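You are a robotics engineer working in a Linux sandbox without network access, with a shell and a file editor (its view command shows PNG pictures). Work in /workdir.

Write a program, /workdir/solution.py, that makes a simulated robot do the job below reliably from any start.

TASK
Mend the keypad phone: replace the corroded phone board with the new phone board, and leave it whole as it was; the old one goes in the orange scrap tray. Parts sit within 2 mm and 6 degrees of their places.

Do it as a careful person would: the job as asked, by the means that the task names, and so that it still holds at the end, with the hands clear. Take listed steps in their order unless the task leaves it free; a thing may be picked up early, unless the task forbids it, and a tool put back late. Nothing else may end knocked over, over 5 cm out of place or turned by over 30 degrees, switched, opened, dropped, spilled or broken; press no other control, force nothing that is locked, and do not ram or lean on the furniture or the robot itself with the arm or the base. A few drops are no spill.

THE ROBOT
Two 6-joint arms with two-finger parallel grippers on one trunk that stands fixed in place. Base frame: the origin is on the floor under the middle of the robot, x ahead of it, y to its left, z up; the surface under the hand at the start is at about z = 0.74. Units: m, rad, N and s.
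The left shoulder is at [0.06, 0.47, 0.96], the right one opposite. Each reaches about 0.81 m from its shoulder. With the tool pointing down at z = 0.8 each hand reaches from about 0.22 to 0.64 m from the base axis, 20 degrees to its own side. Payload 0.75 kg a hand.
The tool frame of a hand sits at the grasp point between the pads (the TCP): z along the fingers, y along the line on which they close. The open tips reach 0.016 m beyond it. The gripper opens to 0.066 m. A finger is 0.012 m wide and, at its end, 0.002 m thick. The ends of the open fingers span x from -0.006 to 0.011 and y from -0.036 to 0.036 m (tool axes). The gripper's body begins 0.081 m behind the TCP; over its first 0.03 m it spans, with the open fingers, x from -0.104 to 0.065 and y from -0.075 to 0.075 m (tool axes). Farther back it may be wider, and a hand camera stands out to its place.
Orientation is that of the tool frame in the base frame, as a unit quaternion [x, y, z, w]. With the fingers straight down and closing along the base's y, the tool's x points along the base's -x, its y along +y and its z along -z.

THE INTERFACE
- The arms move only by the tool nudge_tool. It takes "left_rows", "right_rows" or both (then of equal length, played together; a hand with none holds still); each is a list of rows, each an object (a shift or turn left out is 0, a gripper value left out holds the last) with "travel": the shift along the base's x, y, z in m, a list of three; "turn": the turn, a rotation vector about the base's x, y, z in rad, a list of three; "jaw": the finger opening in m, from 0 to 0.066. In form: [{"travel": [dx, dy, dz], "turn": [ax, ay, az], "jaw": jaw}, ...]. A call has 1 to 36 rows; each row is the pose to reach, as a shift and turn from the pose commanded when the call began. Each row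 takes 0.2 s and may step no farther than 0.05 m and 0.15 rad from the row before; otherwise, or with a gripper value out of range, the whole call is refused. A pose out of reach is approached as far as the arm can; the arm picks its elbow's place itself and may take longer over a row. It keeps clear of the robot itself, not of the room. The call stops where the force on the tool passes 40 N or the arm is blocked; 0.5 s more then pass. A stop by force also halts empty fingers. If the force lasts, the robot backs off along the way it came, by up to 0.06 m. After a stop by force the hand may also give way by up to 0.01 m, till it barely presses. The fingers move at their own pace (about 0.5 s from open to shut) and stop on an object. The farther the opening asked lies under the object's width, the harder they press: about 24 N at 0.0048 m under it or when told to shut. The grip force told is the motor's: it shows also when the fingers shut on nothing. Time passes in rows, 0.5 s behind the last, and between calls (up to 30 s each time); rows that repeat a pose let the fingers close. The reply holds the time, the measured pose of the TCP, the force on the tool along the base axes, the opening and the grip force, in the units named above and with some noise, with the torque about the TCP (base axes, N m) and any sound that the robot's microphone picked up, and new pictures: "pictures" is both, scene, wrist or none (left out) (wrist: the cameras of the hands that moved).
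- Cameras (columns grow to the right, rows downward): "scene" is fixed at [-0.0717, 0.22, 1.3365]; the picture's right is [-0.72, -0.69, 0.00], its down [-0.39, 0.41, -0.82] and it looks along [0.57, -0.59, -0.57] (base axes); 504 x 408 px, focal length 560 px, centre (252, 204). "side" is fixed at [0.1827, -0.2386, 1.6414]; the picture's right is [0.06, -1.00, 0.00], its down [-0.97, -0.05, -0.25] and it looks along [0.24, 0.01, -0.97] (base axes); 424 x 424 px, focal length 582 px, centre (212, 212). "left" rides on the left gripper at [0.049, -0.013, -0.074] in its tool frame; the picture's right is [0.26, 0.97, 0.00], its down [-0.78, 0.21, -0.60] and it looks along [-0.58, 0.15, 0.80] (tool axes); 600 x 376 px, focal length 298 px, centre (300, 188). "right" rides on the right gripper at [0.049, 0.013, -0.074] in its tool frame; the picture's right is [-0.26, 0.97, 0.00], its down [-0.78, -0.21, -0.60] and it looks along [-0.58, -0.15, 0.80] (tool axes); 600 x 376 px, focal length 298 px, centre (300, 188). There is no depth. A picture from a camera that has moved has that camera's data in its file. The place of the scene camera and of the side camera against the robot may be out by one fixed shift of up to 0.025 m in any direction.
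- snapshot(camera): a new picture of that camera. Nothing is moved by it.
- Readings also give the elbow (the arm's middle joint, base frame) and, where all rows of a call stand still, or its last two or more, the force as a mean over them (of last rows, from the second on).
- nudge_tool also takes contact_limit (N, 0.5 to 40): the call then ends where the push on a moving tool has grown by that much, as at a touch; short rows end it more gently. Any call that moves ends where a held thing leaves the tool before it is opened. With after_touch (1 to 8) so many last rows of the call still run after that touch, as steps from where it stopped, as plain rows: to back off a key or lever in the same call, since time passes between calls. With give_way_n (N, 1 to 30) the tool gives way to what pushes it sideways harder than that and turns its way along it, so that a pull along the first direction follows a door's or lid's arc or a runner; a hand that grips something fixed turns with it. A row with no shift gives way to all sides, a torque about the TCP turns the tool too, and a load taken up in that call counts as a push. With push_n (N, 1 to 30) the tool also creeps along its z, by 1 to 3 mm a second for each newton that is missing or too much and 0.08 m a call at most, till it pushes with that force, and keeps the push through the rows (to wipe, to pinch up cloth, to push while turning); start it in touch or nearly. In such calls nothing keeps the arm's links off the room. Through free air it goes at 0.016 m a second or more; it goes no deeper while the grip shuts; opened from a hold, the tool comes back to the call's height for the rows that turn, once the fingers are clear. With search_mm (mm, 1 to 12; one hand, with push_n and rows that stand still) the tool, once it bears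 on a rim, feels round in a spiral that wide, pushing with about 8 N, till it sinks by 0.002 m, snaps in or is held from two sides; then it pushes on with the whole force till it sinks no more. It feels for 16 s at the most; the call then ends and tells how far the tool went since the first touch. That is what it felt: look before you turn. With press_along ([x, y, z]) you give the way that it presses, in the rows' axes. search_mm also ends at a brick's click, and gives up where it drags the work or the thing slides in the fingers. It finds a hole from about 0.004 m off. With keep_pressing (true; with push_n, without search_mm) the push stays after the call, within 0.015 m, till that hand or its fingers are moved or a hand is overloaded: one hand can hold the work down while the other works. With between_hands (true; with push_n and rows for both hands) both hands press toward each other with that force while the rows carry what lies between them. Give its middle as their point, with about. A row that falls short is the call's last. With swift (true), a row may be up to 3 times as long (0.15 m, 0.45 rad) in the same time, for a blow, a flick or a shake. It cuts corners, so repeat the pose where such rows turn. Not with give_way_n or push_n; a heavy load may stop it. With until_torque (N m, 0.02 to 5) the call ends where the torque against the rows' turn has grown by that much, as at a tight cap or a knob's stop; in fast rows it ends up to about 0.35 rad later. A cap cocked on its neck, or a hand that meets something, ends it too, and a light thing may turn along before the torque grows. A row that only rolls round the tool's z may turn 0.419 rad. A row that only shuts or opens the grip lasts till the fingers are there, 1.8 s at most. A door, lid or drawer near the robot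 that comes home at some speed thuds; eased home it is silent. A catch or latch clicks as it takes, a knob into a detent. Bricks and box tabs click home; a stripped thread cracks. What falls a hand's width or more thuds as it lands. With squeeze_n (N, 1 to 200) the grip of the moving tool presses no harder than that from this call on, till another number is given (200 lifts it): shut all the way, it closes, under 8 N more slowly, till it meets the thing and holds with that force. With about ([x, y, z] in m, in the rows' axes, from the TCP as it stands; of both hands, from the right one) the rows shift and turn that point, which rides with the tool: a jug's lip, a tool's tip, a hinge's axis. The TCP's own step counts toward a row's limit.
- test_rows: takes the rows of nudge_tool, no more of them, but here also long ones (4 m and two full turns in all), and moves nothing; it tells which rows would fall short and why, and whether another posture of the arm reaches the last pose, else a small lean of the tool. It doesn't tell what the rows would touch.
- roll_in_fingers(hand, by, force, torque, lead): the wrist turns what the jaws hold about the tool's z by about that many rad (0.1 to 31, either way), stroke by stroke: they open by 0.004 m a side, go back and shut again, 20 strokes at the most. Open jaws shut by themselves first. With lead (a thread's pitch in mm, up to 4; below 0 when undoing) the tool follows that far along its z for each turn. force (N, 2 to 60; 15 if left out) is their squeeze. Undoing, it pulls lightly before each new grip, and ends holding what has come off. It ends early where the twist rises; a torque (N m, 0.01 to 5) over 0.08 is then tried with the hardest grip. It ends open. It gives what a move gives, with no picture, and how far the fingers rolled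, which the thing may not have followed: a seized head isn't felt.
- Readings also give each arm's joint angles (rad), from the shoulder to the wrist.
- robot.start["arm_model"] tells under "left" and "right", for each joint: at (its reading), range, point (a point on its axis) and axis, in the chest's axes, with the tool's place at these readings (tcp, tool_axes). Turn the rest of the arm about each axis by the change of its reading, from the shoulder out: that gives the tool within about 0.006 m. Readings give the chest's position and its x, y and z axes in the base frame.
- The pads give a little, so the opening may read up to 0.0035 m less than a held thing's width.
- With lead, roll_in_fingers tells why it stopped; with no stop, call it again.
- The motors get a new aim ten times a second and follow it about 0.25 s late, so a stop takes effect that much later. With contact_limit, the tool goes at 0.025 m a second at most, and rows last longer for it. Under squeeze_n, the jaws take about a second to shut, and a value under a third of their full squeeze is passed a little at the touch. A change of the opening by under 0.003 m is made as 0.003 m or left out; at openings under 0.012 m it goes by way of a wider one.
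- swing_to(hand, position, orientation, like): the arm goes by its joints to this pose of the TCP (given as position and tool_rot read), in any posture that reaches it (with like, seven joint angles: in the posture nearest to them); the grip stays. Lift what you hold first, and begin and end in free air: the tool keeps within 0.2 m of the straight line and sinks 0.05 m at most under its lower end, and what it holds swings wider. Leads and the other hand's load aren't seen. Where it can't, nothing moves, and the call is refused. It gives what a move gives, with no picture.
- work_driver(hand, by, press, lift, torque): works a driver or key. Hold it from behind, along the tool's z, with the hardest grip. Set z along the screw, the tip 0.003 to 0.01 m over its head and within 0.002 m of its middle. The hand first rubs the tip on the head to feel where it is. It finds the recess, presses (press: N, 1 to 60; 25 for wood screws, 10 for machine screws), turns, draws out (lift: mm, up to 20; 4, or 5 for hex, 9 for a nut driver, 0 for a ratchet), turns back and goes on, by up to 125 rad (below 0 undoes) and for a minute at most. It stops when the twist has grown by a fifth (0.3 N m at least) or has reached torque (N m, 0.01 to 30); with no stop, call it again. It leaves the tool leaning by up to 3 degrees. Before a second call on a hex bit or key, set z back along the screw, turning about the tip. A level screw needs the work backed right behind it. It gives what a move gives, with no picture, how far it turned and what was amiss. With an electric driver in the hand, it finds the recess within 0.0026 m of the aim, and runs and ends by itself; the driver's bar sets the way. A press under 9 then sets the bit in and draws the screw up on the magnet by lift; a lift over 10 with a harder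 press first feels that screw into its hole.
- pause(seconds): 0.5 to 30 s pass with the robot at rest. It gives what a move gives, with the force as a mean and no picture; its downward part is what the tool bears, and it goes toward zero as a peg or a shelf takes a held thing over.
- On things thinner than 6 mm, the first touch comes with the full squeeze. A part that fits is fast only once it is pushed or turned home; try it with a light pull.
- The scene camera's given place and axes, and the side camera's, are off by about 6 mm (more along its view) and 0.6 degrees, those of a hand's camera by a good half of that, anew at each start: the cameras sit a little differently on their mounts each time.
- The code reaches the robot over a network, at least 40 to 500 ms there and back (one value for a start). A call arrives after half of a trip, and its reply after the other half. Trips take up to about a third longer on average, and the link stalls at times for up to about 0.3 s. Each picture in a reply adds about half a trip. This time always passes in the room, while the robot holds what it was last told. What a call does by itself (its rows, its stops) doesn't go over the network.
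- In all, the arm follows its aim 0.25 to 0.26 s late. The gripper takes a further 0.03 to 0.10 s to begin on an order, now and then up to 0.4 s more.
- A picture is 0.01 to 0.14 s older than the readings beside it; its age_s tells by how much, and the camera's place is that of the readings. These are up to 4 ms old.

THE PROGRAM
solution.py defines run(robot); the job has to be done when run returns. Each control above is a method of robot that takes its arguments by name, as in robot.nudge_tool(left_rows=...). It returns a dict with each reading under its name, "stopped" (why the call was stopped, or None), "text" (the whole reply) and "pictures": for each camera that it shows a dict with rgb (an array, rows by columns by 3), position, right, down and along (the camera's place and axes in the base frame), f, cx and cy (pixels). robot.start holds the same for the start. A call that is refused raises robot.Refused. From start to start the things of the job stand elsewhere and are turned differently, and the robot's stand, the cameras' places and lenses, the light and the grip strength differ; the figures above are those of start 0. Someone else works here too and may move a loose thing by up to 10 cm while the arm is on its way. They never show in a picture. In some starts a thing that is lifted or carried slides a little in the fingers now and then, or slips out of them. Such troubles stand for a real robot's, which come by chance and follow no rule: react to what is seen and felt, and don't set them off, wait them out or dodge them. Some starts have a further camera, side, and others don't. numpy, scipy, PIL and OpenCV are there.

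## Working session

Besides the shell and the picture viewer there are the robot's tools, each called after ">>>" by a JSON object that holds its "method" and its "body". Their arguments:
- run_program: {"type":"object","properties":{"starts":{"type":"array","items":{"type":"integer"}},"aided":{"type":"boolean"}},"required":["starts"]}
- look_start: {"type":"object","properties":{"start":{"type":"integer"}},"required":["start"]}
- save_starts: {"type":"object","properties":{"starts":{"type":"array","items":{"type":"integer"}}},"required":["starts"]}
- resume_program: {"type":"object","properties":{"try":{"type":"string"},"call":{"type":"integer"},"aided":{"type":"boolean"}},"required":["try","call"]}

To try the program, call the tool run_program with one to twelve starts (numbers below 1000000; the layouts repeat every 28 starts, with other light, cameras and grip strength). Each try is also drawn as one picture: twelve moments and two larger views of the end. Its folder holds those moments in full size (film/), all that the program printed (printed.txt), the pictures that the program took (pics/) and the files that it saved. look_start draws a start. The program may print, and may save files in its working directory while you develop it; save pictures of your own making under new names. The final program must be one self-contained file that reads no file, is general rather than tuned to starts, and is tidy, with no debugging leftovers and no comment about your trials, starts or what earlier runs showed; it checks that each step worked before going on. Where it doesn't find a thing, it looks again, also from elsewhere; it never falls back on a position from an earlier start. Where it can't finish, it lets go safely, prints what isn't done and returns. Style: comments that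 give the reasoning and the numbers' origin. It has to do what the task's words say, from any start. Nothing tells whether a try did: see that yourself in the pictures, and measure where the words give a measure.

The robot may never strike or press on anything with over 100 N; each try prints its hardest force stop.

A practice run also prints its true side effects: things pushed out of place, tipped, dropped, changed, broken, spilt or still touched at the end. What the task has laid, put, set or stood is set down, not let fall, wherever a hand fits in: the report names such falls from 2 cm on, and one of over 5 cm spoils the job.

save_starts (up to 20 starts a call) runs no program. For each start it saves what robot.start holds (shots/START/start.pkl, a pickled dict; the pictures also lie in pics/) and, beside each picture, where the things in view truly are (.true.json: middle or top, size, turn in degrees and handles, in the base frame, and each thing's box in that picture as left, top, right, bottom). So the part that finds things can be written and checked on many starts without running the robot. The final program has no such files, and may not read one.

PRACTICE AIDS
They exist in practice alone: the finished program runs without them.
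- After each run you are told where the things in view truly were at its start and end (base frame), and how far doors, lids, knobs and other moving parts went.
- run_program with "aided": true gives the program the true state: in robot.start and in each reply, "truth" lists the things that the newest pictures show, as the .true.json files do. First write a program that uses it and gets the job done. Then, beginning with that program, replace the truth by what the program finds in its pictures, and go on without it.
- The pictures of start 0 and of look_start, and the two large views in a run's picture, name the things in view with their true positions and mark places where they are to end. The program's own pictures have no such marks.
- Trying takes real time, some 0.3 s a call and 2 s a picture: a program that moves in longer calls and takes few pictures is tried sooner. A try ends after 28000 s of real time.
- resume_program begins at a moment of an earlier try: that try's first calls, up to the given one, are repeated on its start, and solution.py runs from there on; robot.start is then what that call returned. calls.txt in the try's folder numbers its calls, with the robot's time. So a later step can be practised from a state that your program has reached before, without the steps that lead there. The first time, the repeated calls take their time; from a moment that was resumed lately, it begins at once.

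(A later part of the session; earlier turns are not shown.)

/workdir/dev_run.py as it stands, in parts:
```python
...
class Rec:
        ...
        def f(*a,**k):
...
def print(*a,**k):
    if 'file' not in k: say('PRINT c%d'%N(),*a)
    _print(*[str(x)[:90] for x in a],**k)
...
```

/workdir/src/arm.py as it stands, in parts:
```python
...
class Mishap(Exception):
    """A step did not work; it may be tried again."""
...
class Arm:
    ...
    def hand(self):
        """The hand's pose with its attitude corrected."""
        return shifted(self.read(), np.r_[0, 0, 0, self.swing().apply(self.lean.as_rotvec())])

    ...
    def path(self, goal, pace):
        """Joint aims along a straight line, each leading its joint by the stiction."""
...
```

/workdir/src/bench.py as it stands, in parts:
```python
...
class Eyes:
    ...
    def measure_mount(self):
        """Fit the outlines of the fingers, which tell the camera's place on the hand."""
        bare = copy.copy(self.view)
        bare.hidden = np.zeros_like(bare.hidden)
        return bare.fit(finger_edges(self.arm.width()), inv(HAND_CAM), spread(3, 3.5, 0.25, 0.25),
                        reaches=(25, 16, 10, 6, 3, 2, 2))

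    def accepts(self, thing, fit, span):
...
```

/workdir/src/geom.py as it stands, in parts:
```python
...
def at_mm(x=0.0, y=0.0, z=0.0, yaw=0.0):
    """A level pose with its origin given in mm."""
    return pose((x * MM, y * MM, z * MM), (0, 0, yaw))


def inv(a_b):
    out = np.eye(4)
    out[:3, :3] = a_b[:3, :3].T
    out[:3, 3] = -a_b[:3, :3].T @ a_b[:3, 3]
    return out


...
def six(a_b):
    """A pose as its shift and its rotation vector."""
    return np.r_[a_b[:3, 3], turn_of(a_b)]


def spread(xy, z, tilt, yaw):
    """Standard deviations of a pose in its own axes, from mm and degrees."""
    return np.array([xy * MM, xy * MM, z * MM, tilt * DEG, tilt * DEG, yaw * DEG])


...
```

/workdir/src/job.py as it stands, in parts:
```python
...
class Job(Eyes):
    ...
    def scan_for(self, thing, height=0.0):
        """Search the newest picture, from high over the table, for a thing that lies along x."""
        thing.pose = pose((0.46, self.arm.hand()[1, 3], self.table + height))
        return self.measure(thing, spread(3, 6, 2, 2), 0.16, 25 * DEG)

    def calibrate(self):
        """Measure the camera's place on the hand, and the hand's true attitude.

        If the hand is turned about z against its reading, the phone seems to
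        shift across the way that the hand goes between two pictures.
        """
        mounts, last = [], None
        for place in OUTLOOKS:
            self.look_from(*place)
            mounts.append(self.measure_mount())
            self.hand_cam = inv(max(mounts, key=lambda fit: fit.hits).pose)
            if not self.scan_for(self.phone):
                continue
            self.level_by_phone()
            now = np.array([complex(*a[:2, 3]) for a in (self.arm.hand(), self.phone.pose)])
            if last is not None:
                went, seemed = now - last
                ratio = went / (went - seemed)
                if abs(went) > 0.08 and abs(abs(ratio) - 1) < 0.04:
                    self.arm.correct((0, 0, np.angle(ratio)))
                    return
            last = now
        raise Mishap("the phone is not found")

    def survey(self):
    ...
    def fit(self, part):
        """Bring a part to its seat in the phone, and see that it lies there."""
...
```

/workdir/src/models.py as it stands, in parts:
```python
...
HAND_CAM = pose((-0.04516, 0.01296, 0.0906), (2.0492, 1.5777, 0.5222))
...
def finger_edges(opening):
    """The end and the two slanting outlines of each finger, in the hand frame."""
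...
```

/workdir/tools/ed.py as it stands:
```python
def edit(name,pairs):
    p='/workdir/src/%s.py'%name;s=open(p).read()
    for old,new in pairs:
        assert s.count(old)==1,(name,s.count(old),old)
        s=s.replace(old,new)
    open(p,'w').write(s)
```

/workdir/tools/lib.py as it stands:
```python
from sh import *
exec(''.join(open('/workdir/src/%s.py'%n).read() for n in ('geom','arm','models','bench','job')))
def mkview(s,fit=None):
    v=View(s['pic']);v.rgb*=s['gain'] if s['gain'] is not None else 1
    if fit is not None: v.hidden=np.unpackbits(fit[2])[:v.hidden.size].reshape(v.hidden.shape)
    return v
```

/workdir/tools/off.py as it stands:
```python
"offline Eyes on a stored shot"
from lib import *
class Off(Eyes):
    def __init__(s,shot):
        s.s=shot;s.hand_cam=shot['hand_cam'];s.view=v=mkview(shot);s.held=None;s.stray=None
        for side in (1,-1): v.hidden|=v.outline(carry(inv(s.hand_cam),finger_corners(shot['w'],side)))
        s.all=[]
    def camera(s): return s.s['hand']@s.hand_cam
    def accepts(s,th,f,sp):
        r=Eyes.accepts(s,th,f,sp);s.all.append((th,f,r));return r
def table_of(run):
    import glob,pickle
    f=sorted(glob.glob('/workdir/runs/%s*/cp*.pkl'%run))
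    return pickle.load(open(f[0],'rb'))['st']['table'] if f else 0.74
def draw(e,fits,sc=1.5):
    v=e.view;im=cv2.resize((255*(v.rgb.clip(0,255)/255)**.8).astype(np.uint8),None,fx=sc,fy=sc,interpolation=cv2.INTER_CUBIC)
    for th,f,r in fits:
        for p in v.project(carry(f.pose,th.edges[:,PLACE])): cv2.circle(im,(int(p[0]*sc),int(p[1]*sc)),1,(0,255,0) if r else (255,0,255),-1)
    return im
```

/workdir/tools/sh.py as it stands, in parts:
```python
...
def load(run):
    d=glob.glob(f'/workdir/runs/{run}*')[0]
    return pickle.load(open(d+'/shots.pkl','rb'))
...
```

View /workdir/view/a.png

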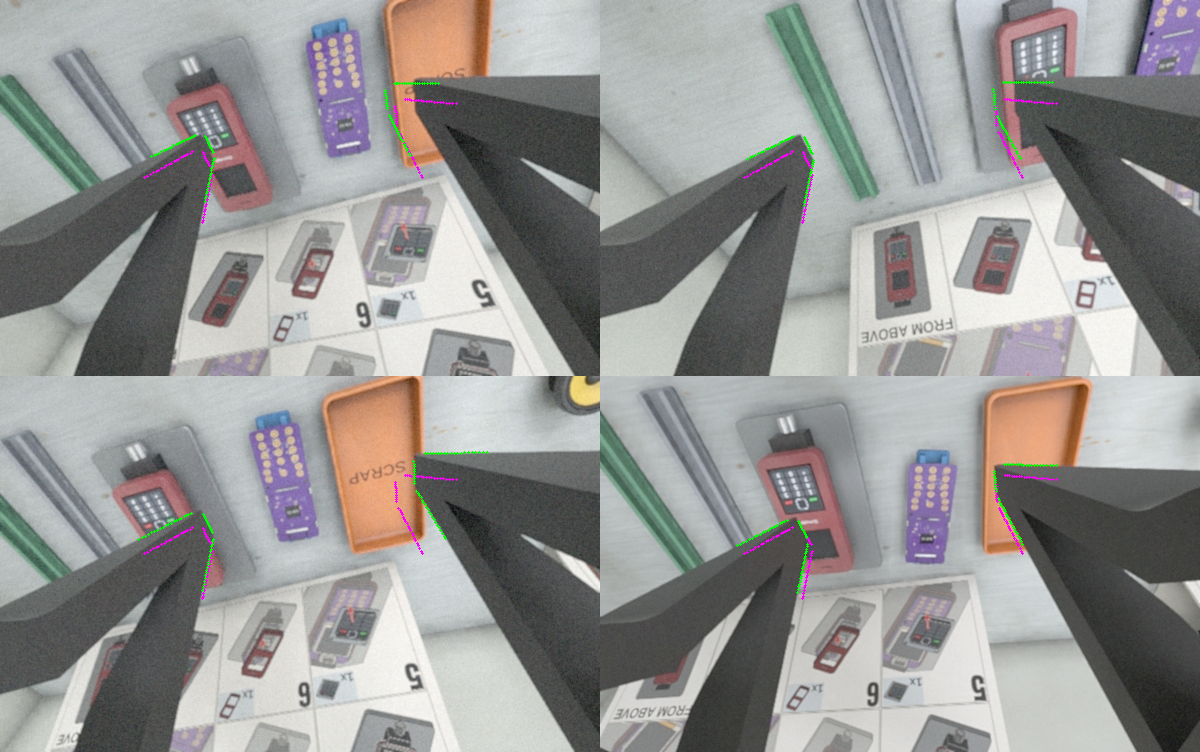

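```bash
cd /workdir/tools; python3 - <<'E'
from ed import *
edit('bench',[('''        """Fit the outlines of the fingers, which tell the camera's place on the hand."""
''','''        """Fit the outlines of the fingers, which tell the camera's place on the hand.

        That is up to 10 mm off, and edges on the bench run close by the fingers', so the fit begins at 27 places.
        """
'''),
('''        return bare.fit(finger_edges(self.arm.width()), inv(HAND_CAM), spread(3, 3.5, 0.25, 0.25),
                        reaches=(25, 16, 10, 6, 3, 2, 2))
''','''        edges = finger_edges(self.arm.width())
        fits = [bare.fit(edges, inv(HAND_CAM) @ at_mm(*shift), spread(3, 3.5, 0.25, 0.25), (16, 10, 6, 3, 2, 2))
                for shift in itertools.product((0, -6, 6), repeat=3)]
        return max(fits, key=lambda fit: fit.hits)
''')])
edit('job',[('''            self.hand_cam = inv(max(mounts, key=lambda fit: fit.hits).pose)
            if not self.scan_for(self.phone):
                continue
''','''            mount = max(mounts, key=lambda fit: fit.hits)
            self.hand_cam = inv(mount.pose)
            # One finger alone gives half of the points.
            if mount.share < 0.75 or not self.scan_for(self.phone):
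                continue
'''),
('''        raise Mishap("the phone is not found")
''','''        raise Mishap("the fingers and the phone are not both found")
''')])
E
cat > mnt2.py <<'E'
from off import *
import glob,os,time
class A:
    def __init__(s,w): s.w=w
    def width(s): return s.w
for run in sorted(os.path.basename(p) for p in glob.glob('/workdir/runs/06[12]_*')):
    S=load(run)[:3];out=[]
    for s in S:
        e=Off(s);e.arm=A(s['w']);t=time.time();f=e.measure_mount();out.append('%d %s'%(f.hits,np.round(six(HAND_CAM@f.pose)[:3]*1e3,1)))
    print(run[-3:],*out,'%.1fs'%(time.time()-t))
E
python3 mnt2.py; ls ../shots | tr '\n' ' '
```

```text
100 96 [-4.   0.1  6.6] 89 [-4.   0.   6.6] 86 [-4.   0.1  6.7] 0.4s
101 98 [ 0.4 -1.  -1.1] 94 [ 0.4 -1.  -1.1] 98 [ 0.4 -0.9 -1.1] 0.5s
102 84 [-1.6 -1.  -0.9] 96 [-1.6 -1.1 -1. ] 90 [-1.6 -1.  -1. ] 0.4s
103 100 [ 5.2  0.5 -0.6] 94 [ 5.2  0.4 -0.7] 97 [ 5.2  0.5 -0.7] 0.4s
104 100 [-1.   4.3 -3.9] 92 [-1.   4.3 -3.9] 94 [-1.   4.3 -3.9] 0.5s
105 99 [ 1.4 -1.1  2.7] 98 [ 1.4 -1.   2.8] 97 [ 1.4 -1.   2.7] 0.4s
106 95 [ 0.9 -0.9  3. ] 90 [ 0.9 -1.   3. ] 88 [ 0.9 -0.9  3. ] 0.4s
107 100 [ 4.2 -1.2 -2.6] 100 [ 4.2 -1.2 -2.6] 96 [ 4.2 -1.2 -2.6] 0.5s
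108 98 [-3.2 -2.3  2.2] 93 [-3.2 -2.4  2.2] 86 [-3.2 -2.4  2.2] 0.4s
109 91 [ 2.3 -1.6 -3. ] 97 [ 2.3 -1.7 -3. ] 96 [ 2.3 -1.6 -3. ] 0.4s
110 91 [ 1.1 -0.4 -1.3] 93 [ 1.1 -0.5 -1.3] 97 [ 1.1 -0.4 -1.3] 0.4s
111 96 [ 3.6 -3.2 -0.4] 92 [ 3.6 -3.3 -0.4] 88 [ 3.6 -3.2 -0.4] 0.4s
112 98 [-6.3 -2.6  5.9] 95 [-6.3 -2.6  5.9] 93 [-6.3 -2.6  5.9] 0.4s
113 97 [-2.1  1.5  2.1] 84 [-2.1  1.5  2.1] 91 [-2.   1.5  2. ] 0.4s
114 83 [2.3 0.5 0.8] 84 [2.4 0.5 0.7] 94 [2.4 0.5 0.7] 0.4s
115 91 [ 4.5 -1.6  1.3] 96 [ 4.5 -1.7  1.3] 92 [ 4.7 -1.6  0.9] 0.3s
116 99 [-2.1 -2.6 -1.6] 97 [-2.1 -2.6 -1.7] 89 [-2.1 -2.6 -1.7] 0.3s
117 83 [-3.1  2.   4.7] 86 [-3.1  1.9  4.7] 90 [-3.   2.   4.6] 0.3s
118 88 [-6.9  4.6  4.6] 89 [-6.8  4.5  4.7] 90 [-6.8  4.6  4.4] 0.3s
119 91 [-3.4 -0.1  0.2] 83 [-3.3 -0.2  0.3] 92 [-3.3 -0.1  0.2] 0.3s
120 94 [0.6 1.5 5. ] 92 [0.6 1.4 5. ] 96 [0.6 1.5 5. ] 0.3s
121 92 [-1.   1.1  0.9] 91 [-1.   1.   0.9] 88 [-1.   1.1  0.8] 0.2s
122 87 [-1.1  1.7  1. ] 99 [-1.1  1.7  1. ] 91 [-1.1  1.7  1. ] 0.3s
123 100 [-3.5  4.6  4.4] 89 [-3.5  4.6  4.4] 99 [-3.5  4.6  4.3] 0.3s
0 1 10 11 12 13 14 15 16 17 18 19 2 20 21 22 23 24 25 26 27 3 4 5 6 7 8 9 
```

>>> {"method": "save_starts", "body": {"starts": [5001,5002,5003,5004,5005,5006,5007,5008,5009,5010,5011,5012,5013,5014,5015,5016,5017,5018,5019,5020]}}

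```text
shots/5001: start.pkl, pics/000_scene.true.json, pics/000_right.true.json, pics/000_left.true.json, pics/000_side.true.json
shots/5002: start.pkl, pics/000_scene.true.json, pics/000_right.true.json, pics/000_left.true.json, pics/000_side.true.json
shots/5003: start.pkl, pics/000_scene.true.json, pics/000_right.true.json, pics/000_left.true.json, pics/000_side.true.json
shots/5004: start.pkl, pics/000_scene.true.json, pics/000_right.true.json, pics/000_left.true.json, pics/000_side.true.json
shots/5005: start.pkl, pics/000_scene.true.json, pics/000_right.true.json, pics/000_left.true.json, pics/000_side.true.json
shots/5006: start.pkl, pics/000_scene.true.json, pics/000_right.true.json, pics/000_left.true.json, pics/000_side.true.json
shots/5007: start.pkl, pics/000_scene.true.json, pics/000_right.true.json, pics/000_left.true.json, pics/000_side.true.json
shots/5008: start.pkl, pics/000_scene.true.json, pics/000_right.true.json, pics/000_left.true.json, pics/000_side.true.json
shots/5009: start.pkl, pics/000_scene.true.json, pics/000_right.true.json, pics/000_left.true.json, pics/000_side.true.json
shots/5010: start.pkl, pics/000_scene.true.json, pics/000_right.true.json, pics/000_left.true.json, pics/000_side.true.json
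shots/5011: start.pkl, pics/000_scene.true.json, pics/000_right.true.json, pics/000_left.true.json, pics/000_side.true.json
shots/5012: start.pkl, pics/000_scene.true.json, pics/000_right.true.json, pics/000_left.true.json, pics/000_side.true.json
shots/5013: start.pkl, pics/000_scene.true.json, pics/000_right.true.json, pics/000_left.true.json, pics/000_side.true.json
shots/5014: start.pkl, pics/000_scene.true.json, pics/000_right.true.json, pics/000_left.true.json, pics/000_side.true.json
shots/5015: start.pkl, pics/000_scene.true.json, pics/000_right.true.json, pics/000_left.true.json, pics/000_side.true.json
shots/5016: start.pkl, pics/000_scene.true.json, pics/000_right.true.json, pics/000_left.true.json, pics/000_side.true.json
shots/5017: start.pkl, pics/000_scene.true.json, pics/000_right.true.json, pics/000_left.true.json, pics/000_side.true.json
shots/5018: start.pkl, pics/000_scene.true.json, pics/000_right.true.json, pics/000_left.true.json, pics/000_side.true.json
shots/5019: start.pkl, pics/000_scene.true.json, pics/000_right.true.json, pics/000_left.true.json, pics/000_side.true.json
shots/5020: start.pkl, pics/000_scene.true.json, pics/000_right.true.json, pics/000_left.true.json, pics/000_side.true.json
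```

```bash
cd /workdir; wc -l src/*.py; cat build.sh final.sh; ls runs | tail -30; cat tools/o.sh tools/s.sh tools/r.sh tools/last.sh
```

```text
  287 src/arm.py
  149 src/bench.py
  349 src/geom.py
  847 src/job.py
  282 src/models.py
   56 src/models0.py
 1970 total
#!/bin/bash
cd /workdir
cat src/geom.py src/arm.py src/models.py src/bench.py src/job.py dev_run.py > solution.py
[ -n "$1" ] && echo "$1" >> solution.py
python3 -m py_compile solution.py && python3 -m pyflakes solution.py 2>/dev/null | head
#!/bin/bash
cd /workdir; cat src/geom.py src/arm.py src/models.py src/bench.py src/job.py > solution.py; python3 -m py_compile solution.py
055_start5
056_start26
057_start5
058_start1
059_start5
060_start11
061_start100
061_start101
061_start102
061_start103
061_start104
061_start105
061_start106
061_start107
061_start108
061_start109
061_start110
061_start111
062_start112
062_start113
062_start114
062_start115
062_start116
062_start117
062_start118
062_start119
062_start120
062_start121
062_start122
062_start123
#!/bin/bash
# tools/o.sh RUN [from-pattern] : compact log
f=$(ls -d /workdir/runs/$1*/ | head -1)out.txt
sed -n "/${2:-.}/,\$p" $f | sed 's/ sd \[.*//; s/-\?\b0\.0\b/0/g' | grep -v '^  File\|^    [a-z_A-Z.]*(\|^    [~^]\|^    raise\|^    self' | cut -c1-170
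#!/bin/bash
# summary of runs
for d in /workdir/runs/$1*/; do echo "== $(basename $d)"; grep 'STEP\|!!\|PRINT\|SEATED\|YAW\|FELT\|DROP' $d/out.txt | sed 's/-\?\b0\.0\b/0/g' | awk '/STEP/{printf "\n%s%s:",$2,$3;next} /SEATED True free/{if($0!~/cover|board/ && 1){printf " f%.1f",$4;next}} /SEATED/{sub(/ *SEATED /,"");sub(/True/,"T");sub(/False/,"F");sub(/held /,"");sub(/(new board|screen|earpiece|keypad|front cover) /,"");printf " %s;",$0;next} {sub(/^ */,"");printf " <%s>",substr($0,1,70)}'; echo; done
#!/bin/bash
# tools/r.sh RUN : what happened after the first trouble
tools/o.sh $1 "${2:-PRINT}" | grep "#\|jaws\|PRINT\|FELT\|DROP\|STEP\|HOLD" | grep -v "seek.*BAD" | sed 's/measure<//; s/ d \[[^]]*\]//' | cut -c1-${3:-105}
#!/bin/bash
# tools/last.sh RUN [n] : the last drill of a run
awk '/DRILL/{buf=""} {buf=buf"\n"$0} END{print buf}' /workdir/runs/$1/out.txt | grep "PRINT\|HOLD\|FELT\|visit.*#\|#.*spot<visit\|#.*follow<visit\|#.*sight<" | grep -v "practice\| phone [0-9]" | sed 's/measure<//; s/spot<//; s/follow<//; s/ d \[[^]]*\]//; s/sd \[.*//; s/-\?\b0\.0\b/0/g; s/earpiece/ear/; s/a move was stopped in//' | cut -c1-100 | head -${2:-14}
```

```bash
cd /workdir; cat src/geom.py src/arm.py
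```

```text
"""Mend the keypad phone: swap its corroded board for the new one.

The phone is a stack: back shell (clamped in a holder), board, screen, earpiece,
keypad, front cover. The right hand takes the parts off from the top down and
lays them aside, puts the old board in the scrap tray, builds the stack up again
on the new board and presses the cover home.

The parts have about 1 mm of play in their guides, while the arm's readings are
off by several mm and degrees. So the fingers, the part and its seat are measured
together in the wrist camera's pictures, by fitting edge models to them, and the
last mm of each descent are made by feel.
"""
import copy
import functools
import itertools
import math

import cv2
import numpy as np
from scipy import ndimage, special
from scipy.spatial.transform import Rotation

MM = 0.001
DEG = math.pi / 180


# ---------------------------------------------------------------- frames
# A pose is a 4 x 4 matrix. "a_b" is frame b as seen from frame a.

def pose(shift=(0, 0, 0), turn=(0, 0, 0)):
    """The pose with this origin and this rotation vector."""
    out = np.eye(4)
    out[:3, :3] = Rotation.from_rotvec(turn).as_matrix()
    out[:3, 3] = shift
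    return out


def at_mm(x=0.0, y=0.0, z=0.0, yaw=0.0):
    """A level pose with its origin given in mm."""
    return pose((x * MM, y * MM, z * MM), (0, 0, yaw))


def inv(a_b):
    out = np.eye(4)
    out[:3, :3] = a_b[:3, :3].T
    out[:3, 3] = -a_b[:3, :3].T @ a_b[:3, 3]
    return out


def carry(a_b, points):
    """Points of frame b in frame a."""
    return np.asarray(points) @ a_b[:3, :3].T + a_b[:3, 3]


def turn_of(a_b):
    return Rotation.from_matrix(a_b[:3, :3]).as_rotvec()


def yaw_of(a_b):
    return math.atan2(a_b[1, 0], a_b[0, 0])


def six(a_b):
    """A pose as its shift and its rotation vector."""
    return np.r_[a_b[:3, 3], turn_of(a_b)]


def spread(xy, z, tilt, yaw):
    """Standard deviations of a pose in its own axes, from mm and degrees."""
    return np.array([xy * MM, xy * MM, z * MM, tilt * DEG, tilt * DEG, yaw * DEG])


# ---------------------------------------------------------------- edge models
# Colour weights: the weighted sum of r, g, b is higher inside an outline than
# outside. Differences of channels ignore shadows and glare on grey things.
RED = (1.0, -0.5, -0.5)
PURPLE = (0.3, -1.0, 0.7)
GOLD = (0.6, 0.4, -1.0)
GREEN = (-0.6, 1.0, -0.4)
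BLUE = (-1.0, 0.2, 0.8)
ORANGE = (1.0, 0.0, -1.0)
LIGHT = (1 / 3, 1 / 3, 1 / 3)
DARK = (-1 / 3, -1 / 3, -1 / 3)
BLACK = (-0.3, -0.4, -0.3)  # as DARK, but of two edges close together the darker one counts
EITHER = (0.3, 0.4, 0.3)  # for bare metal, which is lighter or darker as the lamp falls

# An edge model is an array with a row for each sample point: place (3),
# outward normal (3), depth of the wall under the edge, colour weights (3),
# direction of the edge (3).
PLACE, NORMAL, WALL, COLOUR, RUN = slice(0, 3), slice(3, 6), 6, slice(7, 10), slice(10, 13)
ONLY_FAR = -1.0  # as a wall depth: use the edge only where its wall is hidden


def edge_rows(points, normals, z, colour, wall):
    """Level edge points at height z (mm)."""
    n = len(points)
    normals = np.c_[normals, np.zeros(n)]
    return np.c_[np.asarray(points) * MM, np.full(n, z * MM), normals, np.full(n, wall * MM),
                 np.tile(colour, (n, 1)), np.cross((0, 0, 1), normals)]


def slanted(a, b, outward, colour, count):
    """An edge between two points in space (mm)."""
    a, b = np.array(a, float) * MM, np.array(b, float) * MM
    points = a + np.outer((np.arange(count) + 0.5) / count, b - a)
    rest = np.r_[outward, 0, colour, (b - a) / np.linalg.norm(b - a)]
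    return np.c_[points, np.tile(rest, (count, 1))]


def line(a, b, z, colour, wall=0.0, step=1.5):
    """A level edge from a to b (mm), with the coloured side on its left."""
    a, b = np.array(a, float), np.array(b, float)
    length = np.linalg.norm(b - a)
    n = max(2, round(length / step))
    points = a + np.outer((np.arange(n) + 0.5) / n, b - a)
    normal = np.array([b[1] - a[1], a[0] - b[0]]) / length
    return edge_rows(points, np.tile(normal, (n, 1)), z, colour, wall)


def box(x0, x1, y0, y1, z, colour, wall=0.0, corner=0.7, step=1.5, sides="NRFL", hole=False):
    """The straight sides (Near, Right, Far, Left) of a rectangle or of a hole."""
    c = corner
    ends = {"N": ((x0, y1 - c), (x0, y0 + c)), "R": ((x0 + c, y0), (x1 - c, y0)),
            "F": ((x1, y0 + c), (x1, y1 - c)), "L": ((x1 - c, y1), (x0 + c, y1))}
    order = -1 if hole else 1
    return np.vstack([line(*ends[s][::order], z, colour, wall, step) for s in sides])


def ring(x, y, radius, z, colour, wall=0.0, count=10, hole=False):
    """The outline of a disc or of a round hole."""
    angle = np.arange(count) * 2 * math.pi / count
    out = np.c_[np.cos(angle), np.sin(angle)]
    return edge_rows((x, y) + radius * out, -out if hole else out, z, colour, wall)


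def moved(edges, a_b):
    """An edge model of frame b in frame a."""
    out = edges.copy()
    out[:, PLACE] = carry(a_b, edges[:, PLACE])
    for columns in (NORMAL, RUN):
        out[:, columns] = edges[:, columns] @ a_b[:3, :3].T
    return out


def outlines_from(eye, edges):
    """Where the model's colours end as seen from this point, and which points count."""
    place = edges[:, PLACE].copy()
    sight = eye - place
    facing = np.sum(sight * edges[:, NORMAL], 1) / np.linalg.norm(sight, axis=1)
    # A wall that faces the camera carries the colour down to its foot.
    place[:, 2] -= np.where(facing > 0, np.maximum(edges[:, WALL], 0), 0)
    return place, (edges[:, WALL] >= 0) | (facing < 0.03)


# ---------------------------------------------------------------- pictures

class View:
    """One picture, and a mask of what the fingers and their load hide in it."""

    def __init__(self, picture):
        self.rgb = np.array(picture["rgb"], np.float32)
        self.f = picture["f"]
        self.centre = np.array([picture["cx"], picture["cy"]])
        self.hidden = np.zeros(self.rgb.shape[:2], np.uint8)

    def project(self, points):
        """The pixels of points that are given in the camera's frame."""
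        return self.centre + self.f * points[..., :2] / np.maximum(points[..., 2:], 1e-3)

    def sample(self, pixels, image=None):
        """Values at these places; the middle of the first pixel is (0.5, 0.5)."""
        grid = (pixels - 0.5).astype(np.float32)
        return cv2.remap(self.rgb if image is None else image, grid[..., 0], grid[..., 1],
                         cv2.INTER_LINEAR, borderMode=cv2.BORDER_REPLICATE)

    def shows(self, pixels):
        """Which of these pixels lie in the picture and are not hidden."""
        rows, columns = self.hidden.shape
        u, v = np.floor(pixels).astype(int).T
        inside = (u >= 3) & (u < columns - 3) & (v >= 3) & (v < rows - 3)
        return inside & (self.hidden[v.clip(0, rows - 1), u.clip(0, columns - 1)] == 0)

    def outline(self, points, margin=3):
        """Mask of the convex hull of points that are given in the camera's frame."""
        mask = np.zeros_like(self.hidden)
        pixels = np.round(self.project(points).clip(-4000, 4000)).astype(np.int32)
        hull = cv2.convexHull(pixels)
        cv2.fillConvexPoly(mask, hull, 1)
        if margin:
            cv2.polylines(mask, [hull], True, 1, 2 * margin)
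        return mask

    def changes_since(self, earlier, count=4):
        """Lines of sight to where the picture differs most from one taken at about the same place."""
        now, then = (cv2.GaussianBlur(view.rgb, (0, 0), 0.7) for view in (self, earlier))
        shown = 1 - cv2.dilate(self.hidden, np.ones((9, 9)), borderValue=1)
        warp = np.eye(3, dtype=np.float32)
        try:
            for blur in (15, 3):
                warp = cv2.findTransformECC(now.mean(2), then.mean(2), warp, cv2.MOTION_HOMOGRAPHY,
                                            (cv2.TERM_CRITERIA_COUNT, 25, 0), shown, blur)[1]
        except cv2.error:  # the two pictures cannot be laid over each other
            return []
        then = cv2.warpPerspective(then, warp, shown.shape[::-1], borderMode=cv2.BORDER_REPLICATE,
                                   flags=cv2.INTER_LINEAR | cv2.WARP_INVERSE_MAP)
        # The exposure differs from picture to picture, and the lamp's sheen wanders.
        then *= (cv2.GaussianBlur(now, (0, 0), 20) + 5) / (cv2.GaussianBlur(then, (0, 0), 20) + 5)
        # Only what neither grain (3 grey levels) nor a shift of a pixel explains counts.
        # It is summed over about the earpiece's size in the picture.
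        near = np.ones((3, 3))
        excess = np.maximum(now - cv2.dilate(then, near), cv2.erode(then, near) - now).max(2)
        change = cv2.GaussianBlur((excess - 3).clip(0, 25) * shown, (0, 0), 5)
        sights = []
        for _ in range(count):
            peak = cv2.minMaxLoc(change)[3]
            sights.append(np.r_[(np.add(peak, 0.5) - self.centre) / self.f, 1])
            cv2.circle(change, peak, 18, 0, -1)
        return sights

    def from_above(self, cam_plane, half, cell):
        """A square of a plane as seen from above (rows along x), and where it shows."""
        ticks = np.arange(-half, half + 1) * cell
        grid = np.stack([*np.meshgrid(ticks, ticks, indexing="ij"), np.zeros((len(ticks),) * 2)], -1)
        pixels = self.project(carry(cam_plane, grid)).clip(-9, 9999)
        blur = 0.4 * cell * self.f / np.linalg.norm(cam_plane[:3, 3])
        picture = self.sample(pixels, cv2.GaussianBlur(self.rgb, (0, 0), blur))
        return picture, self.shows(pixels.reshape(-1, 2)).reshape(grid.shape[:2])

    def search(self, edges, guess, span, turn, cell, count=4):
        """The best matches of a level model within span and turn of the guess."""
        level = np.median(edges[:, 2])
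        edges = edges[::math.ceil(len(edges) / 160)]
        radius = np.linalg.norm(edges[:, :2], axis=1).max()
        reach, rim = math.ceil(span / cell), math.ceil((radius + 0.03) / cell)
        picture, shown = self.from_above(guess @ pose((0, 0, level)), reach + rim, cell)
        shown = cv2.erode(shown.astype(np.float32), np.ones((3, 3)))

        @functools.cache
        def response(colour, sector):
            """Near 1 by an edge of this colour and direction, near 0 in clutter."""
            signal = picture @ np.array(colour, np.float32)
            dx, dy = (cv2.Sobel(signal, -1, k, 1 - k, scale=-1 / 8) for k in (0, 1))
            cos, sin = math.cos(sector * math.pi / 8), math.sin(sector * math.pi / 8)
            fall = dx * cos + dy * sin
            fall = (abs(fall) if colour == EITHER else fall) - abs(dy * cos - dx * sin)
            edge = cv2.dilate(((fall - 1) / 6).clip(0, 1) * shown, np.ones((3, 3)))
            return (cv2.blur(edge, (3, 3)) - 0.7 * cv2.blur(edge, (17, 17))) * shown

        eye = inv(guess)[:3, 3]
        size = 2 * reach + 1
        best, best_yaw = np.full((size, size), -1.0), np.zeros((size, size))
        for yaw in np.linspace(-turn, turn, 2 * math.ceil(turn * radius / cell / 2) + 1):
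            turned = moved(edges, at_mm(yaw=yaw))
            place, usable = outlines_from(eye, turned)
            # Each point is carried along its line of sight into the rectified plane.
            flat = eye[:2] + (place - eye)[:, :2] * ((eye[2] - level) / (eye[2] - place[:, 2:]))
            corners = rim + np.round(flat / cell).astype(int).clip(-rim, rim)
            sectors = np.round(np.arctan2(turned[:, 4], turned[:, 3]) * 8 / math.pi) % 16
            total, seen = np.zeros((2, size, size), np.float32)
            for k in np.flatnonzero(usable):
                window = tuple(slice(c, c + size) for c in corners[k])
                total += response(tuple(turned[k, COLOUR]), sectors[k])[window]
                seen += shown[window]
            score = total / (0.6 * seen + 0.4 * usable.sum())
            best_yaw[score > best] = yaw
            best = np.maximum(best, score)
        matches = []
        for _ in range(count):
            i, j = np.unravel_index(best.argmax(), best.shape)
            shift = ((i - reach) * cell, (j - reach) * cell, 0)
            matches.append(guess @ pose(shift, (0, 0, best_yaw[i, j])))
            best[max(i - 4, 0):i + 5, max(j - 4, 0):j + 5] = -1
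        return matches

    def find_edges(self, edges, cam_thing, reach):
        """Seek each visible model point along its normal, within reach pixels.

        Gives the indices of the visible points, their places, their normals in
        the picture, the found places along these normals and the contrasts.
        """
        place, usable = outlines_from(inv(cam_thing)[:3, 3], edges)
        in_cam = carry(cam_thing, place)
        pixel = self.project(in_cam)
        index = np.flatnonzero(usable & (in_cam[:, 2] > 0.02) & self.shows(pixel))
        place, pixel, normal3 = place[index], pixel[index], edges[index, NORMAL]
        if len(index) == 0:
            return index, place, pixel, np.zeros(0), np.zeros(0)
        tangent = self.project(carry(cam_thing, place + 1e-4 * edges[index, RUN])) - pixel
        tangent /= np.linalg.norm(tangent, axis=1, keepdims=True)
        normal = tangent[:, ::-1] * (1, -1)
        outward = self.project(carry(cam_thing, place + 1e-4 * normal3)) - pixel
        normal *= np.sign(np.sum(normal * outward, 1, keepdims=True))
        steps = np.arange(-reach - 3, reach + 3.01, 0.5)
        lines = pixel[:, None] + steps[:, None] * normal[:, None]
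        rgb = sum(self.sample(lines + k * tangent[:, None]) for k in (-1, 0, 1)) / 3
        signal = np.einsum("nsc,nc->ns", rgb, edges[index, COLOUR])
        black = np.all(edges[index, COLOUR] == BLACK, 1)
        signal[black] = -80 * np.log(10 - signal[black])
        # The fall of the signal per pixel, smoothed over about the lens's blur.
        fall = -2 * ndimage.gaussian_filter1d(signal, 1.4, axis=1, order=1, mode="nearest")
        either = np.all(edges[index, COLOUR] == EITHER, 1)
        fall[either] = abs(fall[either])
        peak = (fall[:, 1:-1] >= fall[:, :-2]) & (fall[:, 1:-1] > fall[:, 2:])
        near = np.exp(-0.5 * (steps[1:-1] / (0.7 * reach)) ** 2) * (abs(steps[1:-1]) <= reach)
        merit = np.sqrt(fall[:, 1:-1].clip(0)) * peak * near
        best = merit.argmax(1) + 1
        rows = np.arange(len(index))
        before, top, after = (fall[rows, best + k] for k in (-1, 0, 1))
        bend = np.minimum(before - 2 * top + after, -1e-6)
        offset = steps[best] + 0.25 * ((before - after) / bend).clip(-1, 1)
        contrast = np.where(merit.max(1) > 0, top, 0)
        return index, place, normal, np.sum(normal * pixel, 1) + offset, contrast

    def fit(self, edges, guess, doubt, reaches=(8, 5, 3, 2, 2), bloom=1e-3):
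        """Fit a model's pose in the camera's frame; guess and doubt are the prior.

        bloom is how far (pixels) glare may have moved all edges in or out alike.
        """
        cam_thing, swell = guess, 0.0
        prior = np.diag(1 / np.r_[doubt, bloom] ** 2)
< truncated lines 321-322 >
...t = self.find_edges(edges, cam_thing, reach)
            if len(index) < 8:
                return Fit(cam_thing, [], len(index))
            # Grain gives falls of up to about 1.5 grey levels per pixel.
            trust = ((contrast - 1.5) / 4).clip(0, 1)
            for scale in np.geomspace(reach, max(0.5 + bloom, reach / 5), 4):
                in_cam = carry(cam_thing, place)
                miss = found - np.sum(normal * self.project(in_cam), 1) - swell
                push = self.f / in_cam[:, 2:] * np.c_[
                    normal, -np.sum(normal * in_cam[:, :2], 1) / in_cam[:, 2]]
                push = push @ cam_thing[:3, :3]
                jacobian = np.c_[push, np.cross(place, push), np.ones(len(push))]
                # Neighbouring points err alike, so each counts as good to 1 pixel.
                weight = trust / (1 + (miss / scale) ** 2) ** 2
                information = jacobian.T @ (weight[:, None] * jacobian) + prior
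                pull = jacobian.T @ (weight * miss) - prior @ np.r_[six(inv(guess) @ cam_thing), swell]
                step = np.linalg.solve(information, pull)
                cam_thing, swell = cam_thing @ pose(step[:3], step[3:6]), swell + step[6]
        return Fit(cam_thing, contrast[(abs(miss) < 1 + bloom) & (trust > 0.3)], len(index))


class Fit:
    """A fitted pose, how many of the visible model points agree with it, and how clearly they show."""

    def __init__(self, cam_thing, contrasts, visible):
        self.pose, self.hits = cam_thing, len(contrasts)
        self.share = self.hits / max(visible, 1)
        self.strength = self.share * np.sqrt(contrasts).sum()


# ---------------------------------------------------------------- the arm
# The hand frame has its origin between the ends of the fingers. With the
# fingers down its axes are the base's: x ahead, y along the jaws, z up.
TOOL_HAND = pose((0.0035, 0, 0.016), (0, math.pi, 0))
OPEN = 0.066
JOINTS = [0, 1, 3, 4, 5, 6]  # the third of the seven readings is no real joint
LIFT, ELBOW, ROLL = 1, 2, 5

# Friction holds each joint until its aim is this far away (rad), and each new
# aim scatters by the second amount; both are measured on single joints.
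STICTION = np.array([2.55, 0, 0, 2.9, 2.6, 3.0]) * 1e-3
SCATTER = np.array([1.5, 2.8, 3.3, 2.4, 3.1, 3.0]) * 1e-3
ENCODER_STEP = 1.53e-3
# The friction and the sag of shoulder and elbow grow with the lever on which the
# hand's weight acts (rad per m); a straight line fitted to the joints' readings.
LOADED_STICTION, SAG = 0.027, 0.04
# A descent that meets something ends at this force (N); friction shows up to 5.
GUARD = 12


class Mishap(Exception):
    """A step did not work; it may be tried again."""


class Blocked(Mishap):
    """Something is in the way of the fingers."""


class TooFar(Mishap):
    """No posture of the arm reaches a pose."""


def gap(a, b):
    """Shift and turn, in the base's axes, that lead from pose a to pose b."""
    return np.r_[b[:3, 3] - a[:3, 3], turn_of(b @ inv(a))]


def shifted(a, step):
    """Pose a after a shift (and turn) in the base's axes."""
    out = a.copy()
    out[:3, 3] += step[:3]
    if len(step) == 6:
        out[:3, :3] = Rotation.from_rotvec(step[3:]).as_matrix() @ a[:3, :3]
    return out


def raised(a, height):
    """Pose a, higher by so much."""
    return shifted(a, (0, 0, height))


class Arm:
    """The right arm, driven so that the fingers come to rest where they are sent."""

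    def __init__(self, robot):
        self.robot = robot
        self.reply = robot.start
        model, chest = robot.start["arm_model"]["right"], robot.start["chest position"]
        self.zero = np.array(model["at"])[JOINTS]
        self.points = np.array(model["point"])[JOINTS] + chest
        self.axes = np.array(model["axis"])[JOINTS]
        self.limits = np.array(model["range"])[JOINTS]
        axes = Rotation.from_matrix(np.array(model["tool_axes"]).T)
        self.zero_hand = pose(np.add(model["tcp"], chest), axes.as_rotvec()) @ TOOL_HAND
        # The joint angles at which the present command would leave no friction.
        self.aim, self.aim_variance = self.joints(), np.full(6, 1e-4)
        self.sounds = []
        # The turn from the hand's attitude as read to its true one. It comes from
        # errors of the joints, so it is kept in axes that turn with the first one.
        self.lean = Rotation.identity()

    def joints(self):
        return np.array(self.reply["right_joint angles"])[JOINTS]

    def read(self):
        """The hand's pose as the motors tell it."""
        turn = Rotation.from_quat(self.reply["right_tool_rot"]).as_rotvec()
        return pose(self.reply["right_position"], turn) @ TOOL_HAND

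    def hand(self):
        """The hand's pose with its attitude corrected."""
        return shifted(self.read(), np.r_[0, 0, 0, self.swing().apply(self.lean.as_rotvec())])

    def swing(self):
        return Rotation.from_rotvec((0, 0, self.joints()[0]))

    def correct(self, turn):
        """Note that the hand is truly turned by this much more, about the base's axes."""
        self.lean = Rotation.from_rotvec(self.swing().inv().apply(turn)) * self.lean

    def width(self):
        return self.reply["right_width"]

    def force(self):
        return np.array(self.reply.get("right_mean force", self.reply["right_ft_force"]))

    def bearing(self):
        """The upward force that the shoulder's lift motor shows, with its friction."""
        lever = self.forward(self.joints())[1][:, LIFT]
        return lever @ np.r_[self.force(), self.reply["right_ft_torque"]] / lever[2]

    def arc(self):
        """The shift of the hand per unit of rise when the lift joint moves alone."""
        lever = self.forward(self.joints())[1][:3, LIFT]
        return lever / lever[2]

    def forward(self, joints):
        """The hand's pose at these joint angles, and its Jacobian."""
        chain, axes, points = np.eye(4), [], []
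        for point, axis, angle in zip(self.points, self.axes, joints - self.zero):
            axes.append(chain[:3, :3] @ axis)
            points.append(carry(chain, point))
            chain = chain @ pose(point, axis * angle) @ pose(-point)
        hand = chain @ self.zero_hand
        return hand, np.r_[np.cross(axes, hand[:3, 3] - np.array(points)).T, np.array(axes).T]

    def stiction(self, joints):
        """How far each joint trails its aim in this posture."""
        return STICTION + LOADED_STICTION * abs(self.forward(joints)[1][2])

    def command(self, aim):
        """The pose of the tool that has to be asked for so that it sags to this aim."""
        return self.forward(aim + SAG * self.forward(aim)[1][2])[0] @ inv(TOOL_HAND)

    def inverse(self, goal, joints):
        """Newton's steps from these joint angles to those of a pose near by."""
        for _ in range(3):
            hand, jacobian = self.forward(joints)
            joints = joints + np.linalg.solve(jacobian, gap(hand, goal))
        return joints

    def solve(self, goal):
        """The joint angles for a pose, with the wrist's roll within half a turn; None if out of reach."""
        joints, now = self.joints(), self.hand()
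        joints[ROLL] -= yaw_of(goal) - yaw_of(now)
        begin, goal = self.forward(joints)[0], shifted(self.forward(self.joints())[0], gap(now, goal))
        for share in (0.25, 0.5, 0.75, 1, 1):
            joints = self.inverse(shifted(begin, share * gap(begin, goal)), joints)
        joints[ROLL] = (joints[ROLL] + math.pi) % (2 * math.pi) - math.pi
        free = np.all((joints > self.limits[:, 0] + 0.05) & (joints < self.limits[:, 1] - 0.05))
        # With the elbow straighter than 0.7 rad the hand no longer follows well.
        if free and joints[ELBOW] > 0.7 and np.linalg.norm(gap(self.forward(joints)[0], goal)) < 1 * MM:
            return joints
        return None

    def within_reach(self, goal):
        """The pose itself or the same with the wrist leaning in, or turned short of its roll's limit."""
        inward = np.cross(goal[:3, 3] - self.points[0], (0, 0, 1))
        inward /= np.linalg.norm(inward)
        for yaw in (0, 10, -10):
            for angle in range(0, 33, 2):
                leaning = shifted(goal @ at_mm(yaw=yaw * DEG), np.r_[0, 0, 0, angle * DEG * inward])
                if self.solve(leaning) is not None:
                    return leaning
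        raise TooFar("the hand does not reach its goal")

    def roll_to(self, angle):
        """Turn the last joint alone; it cannot pass the half turn, so no short cut."""
        step = np.eye(6)[ROLL] * (angle - self.aim[ROLL]) / 2
        count = math.ceil(abs(step[ROLL]) / 0.14)  # a row may turn 0.15 rad
        for _ in range(2):
            self.send([self.aim + step * (k + 1) / count for k in (*range(count), count - 1)])

    def send(self, aims, jaw=None, touching=False, **options):
        """Play these joint aims as rows, and update the estimate of the aim."""
        before, origin = self.joints(), self.command(self.aim)
        rows = []
        for aim in aims:
            step = gap(origin, self.command(aim))
            rows.append({"travel": step[:3].tolist(), "turn": step[3:].tolist()})
            if jaw is not None:
                rows[-1]["jaw"] = float(np.clip(jaw, 0, OPEN))
        try:
            self.reply = self.robot.nudge_tool(right_rows=rows, pictures="none", **options)
        except self.robot.Refused as refusal:
            raise Mishap(f"a move was refused: {refusal}") from refusal
        if self.reply.get("heard"):
            self.sounds.append(self.reply["heard"])
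        # A long move changes the sag by about 0.4 % of its length.
        self.aim_variance += 2e-4 ** 2 + (0.004 * np.linalg.norm(aims[-1] - self.aim)) ** 2
        self.aim = aims[-1]
        if self.reply["stopped"] or "out of reach" in self.reply["text"]:
            self.aim, self.aim_variance = self.joints(), np.full(6, 1e-4)
        elif not touching:
            self.learn_aim(self.joints() - before)
        if self.reply["stopped"]:
            raise Blocked("a move was " + self.reply["stopped"])

    def learn_aim(self, went):
        """A Kalman filter for each joint's aim.

        A joint that moved trails its aim by its stiction. One that stood still
        only tells that its aim is no farther than that, which cuts off the
        tail of the estimate.
        """
        slack, moved = self.aim - self.joints(), abs(went) > ENCODER_STEP / 2
        side = np.sign(np.where(moved, went, slack))
        sigma = np.sqrt(self.aim_variance + (1.35 * SCATTER) ** 2)
        excess = (side * slack - self.stiction(self.joints()) - ~moved * ENCODER_STEP / 2) / sigma
        tail = math.sqrt(2 / math.pi) / special.erfcx(excess.clip(-20) / math.sqrt(2))
        self.aim = self.aim - side * np.where(moved, excess, tail) * self.aim_variance / sigma
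        self.aim_variance *= 1 - np.where(moved, 1, tail * (tail - excess)) * self.aim_variance / sigma ** 2

    def path(self, goal, pace):
        """Joint aims along a straight line, each leading its joint by the stiction."""
        step = gap(self.hand(), goal)
        joints = self.joints()
        begin = self.forward(joints)[0]
        count = math.ceil(max(np.linalg.norm(step[:3]) / pace, np.linalg.norm(step[3:]) / 0.08, 1))
        count = min(count, 32)  # a call takes 36 rows
        aims = []
        for k in range(1, count + 1):
            last, joints = joints, self.inverse(shifted(begin, step * k / count), joints)
            lead = ((joints - last) * count / SCATTER / 2).clip(-1, 1)
            aims.append(joints + lead * self.stiction(joints))
        return aims

    def move(self, goal, pace=0.025, **options):
        """Go straight to a pose, by pace in each row; two more rows let the arm catch up."""
        aims = self.path(goal, pace)
        self.send(aims + aims[-1:] * 2, **options)

    def settle(self, goal, xy=0.5 * MM, z=1.5 * MM, turn=0.6 * DEG, along=(0, 0, 1), tries=12):
        """Creep up to a pose, moving only those joints that are worth their scatter.

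        The hand may end up to z higher or lower, on the line of direction along.
        """
        if np.linalg.norm(gap(self.hand(), goal)[:3]) > 10 * MM:
            self.move(goal, pace=0.01, contact_limit=GUARD)
        scale = np.eye(6)
        scale[:2, 2] = -np.array(along[:2])
        scale /= np.array([xy, xy, z, turn, turn, turn])[:, None]
        for _ in range(tries):
            if self.bearing() > 6:
                raise Blocked("the hand bears on something")
            error = scale @ gap(self.hand(), goal)
            if np.all(abs(error) <= 1):
                break
            joints = self.joints()
            jacobian = scale @ self.forward(joints)[1]
            risk = np.sum((0.6 * SCATTER * jacobian) ** 2, 0)
            best = (math.inf, None)
            for code in range(1, 64):  # each choice among the six joints
                used = (code >> np.arange(6)) & 1 == 1
                step = np.zeros(6)
                step[used] = np.linalg.lstsq(jacobian[:, used], error, rcond=None)[0]
                cost = np.sum((error - jacobian @ step) ** 2) + risk[used].sum()
                best = min(best, (cost, step), key=lambda pair: pair[0])
            step = best[1]
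            self.send([joints + step + np.sign(step) * (self.stiction(joints) - 0.7 * SCATTER)] * 2)

    def sink(self, depth):
        """Aim this far under the hand by the lift joint alone.

        Friction holds the other joints, so the hand keeps to one known arc.
        """
        aim = self.joints()
        step = -depth / self.forward(aim)[1][2, LIFT]
        aim[LIFT] += step + np.sign(step) * self.stiction(aim)[LIFT]
        self.send([aim] * 3, touching=True)

    def deepen(self, depth):
        """Lower the aim farther along that arc."""
        step = -depth / self.forward(self.aim)[1][2, LIFT]
        self.send([self.aim + step * np.eye(6)[LIFT]] * 3, touching=True)

    def press(self, depth):
        """Lower the aim straight down; on something firm each mm adds about 1.6 N."""
        self.send([self.inverse(raised(self.forward(self.aim)[0], -depth), self.aim)] * 3, touching=True)

    def slide(self, shift):
        """Aim sideways, while the lift joint keeps up its pressure."""
        joints = self.joints()
        step = np.linalg.solve(self.forward(joints)[1], np.r_[shift[:2], 0, 0, 0, 0])
        aim = joints + step + (step / SCATTER).clip(-1, 1) * self.stiction(joints)
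        aim[LIFT] = self.aim[LIFT] + step[LIFT]
        self.send([aim] * 3, touching=True)

    def relax(self):
        """Aim at where the hand is, so that it presses on nothing."""
        self.send([self.joints()] * 2, touching=True)

    def jaws(self, opening, **options):
        """Open or shut the fingers; under squeeze_n that takes about a second, or six rows."""
        self.send([self.aim] * 6, jaw=opening, touching=True, **options)
```

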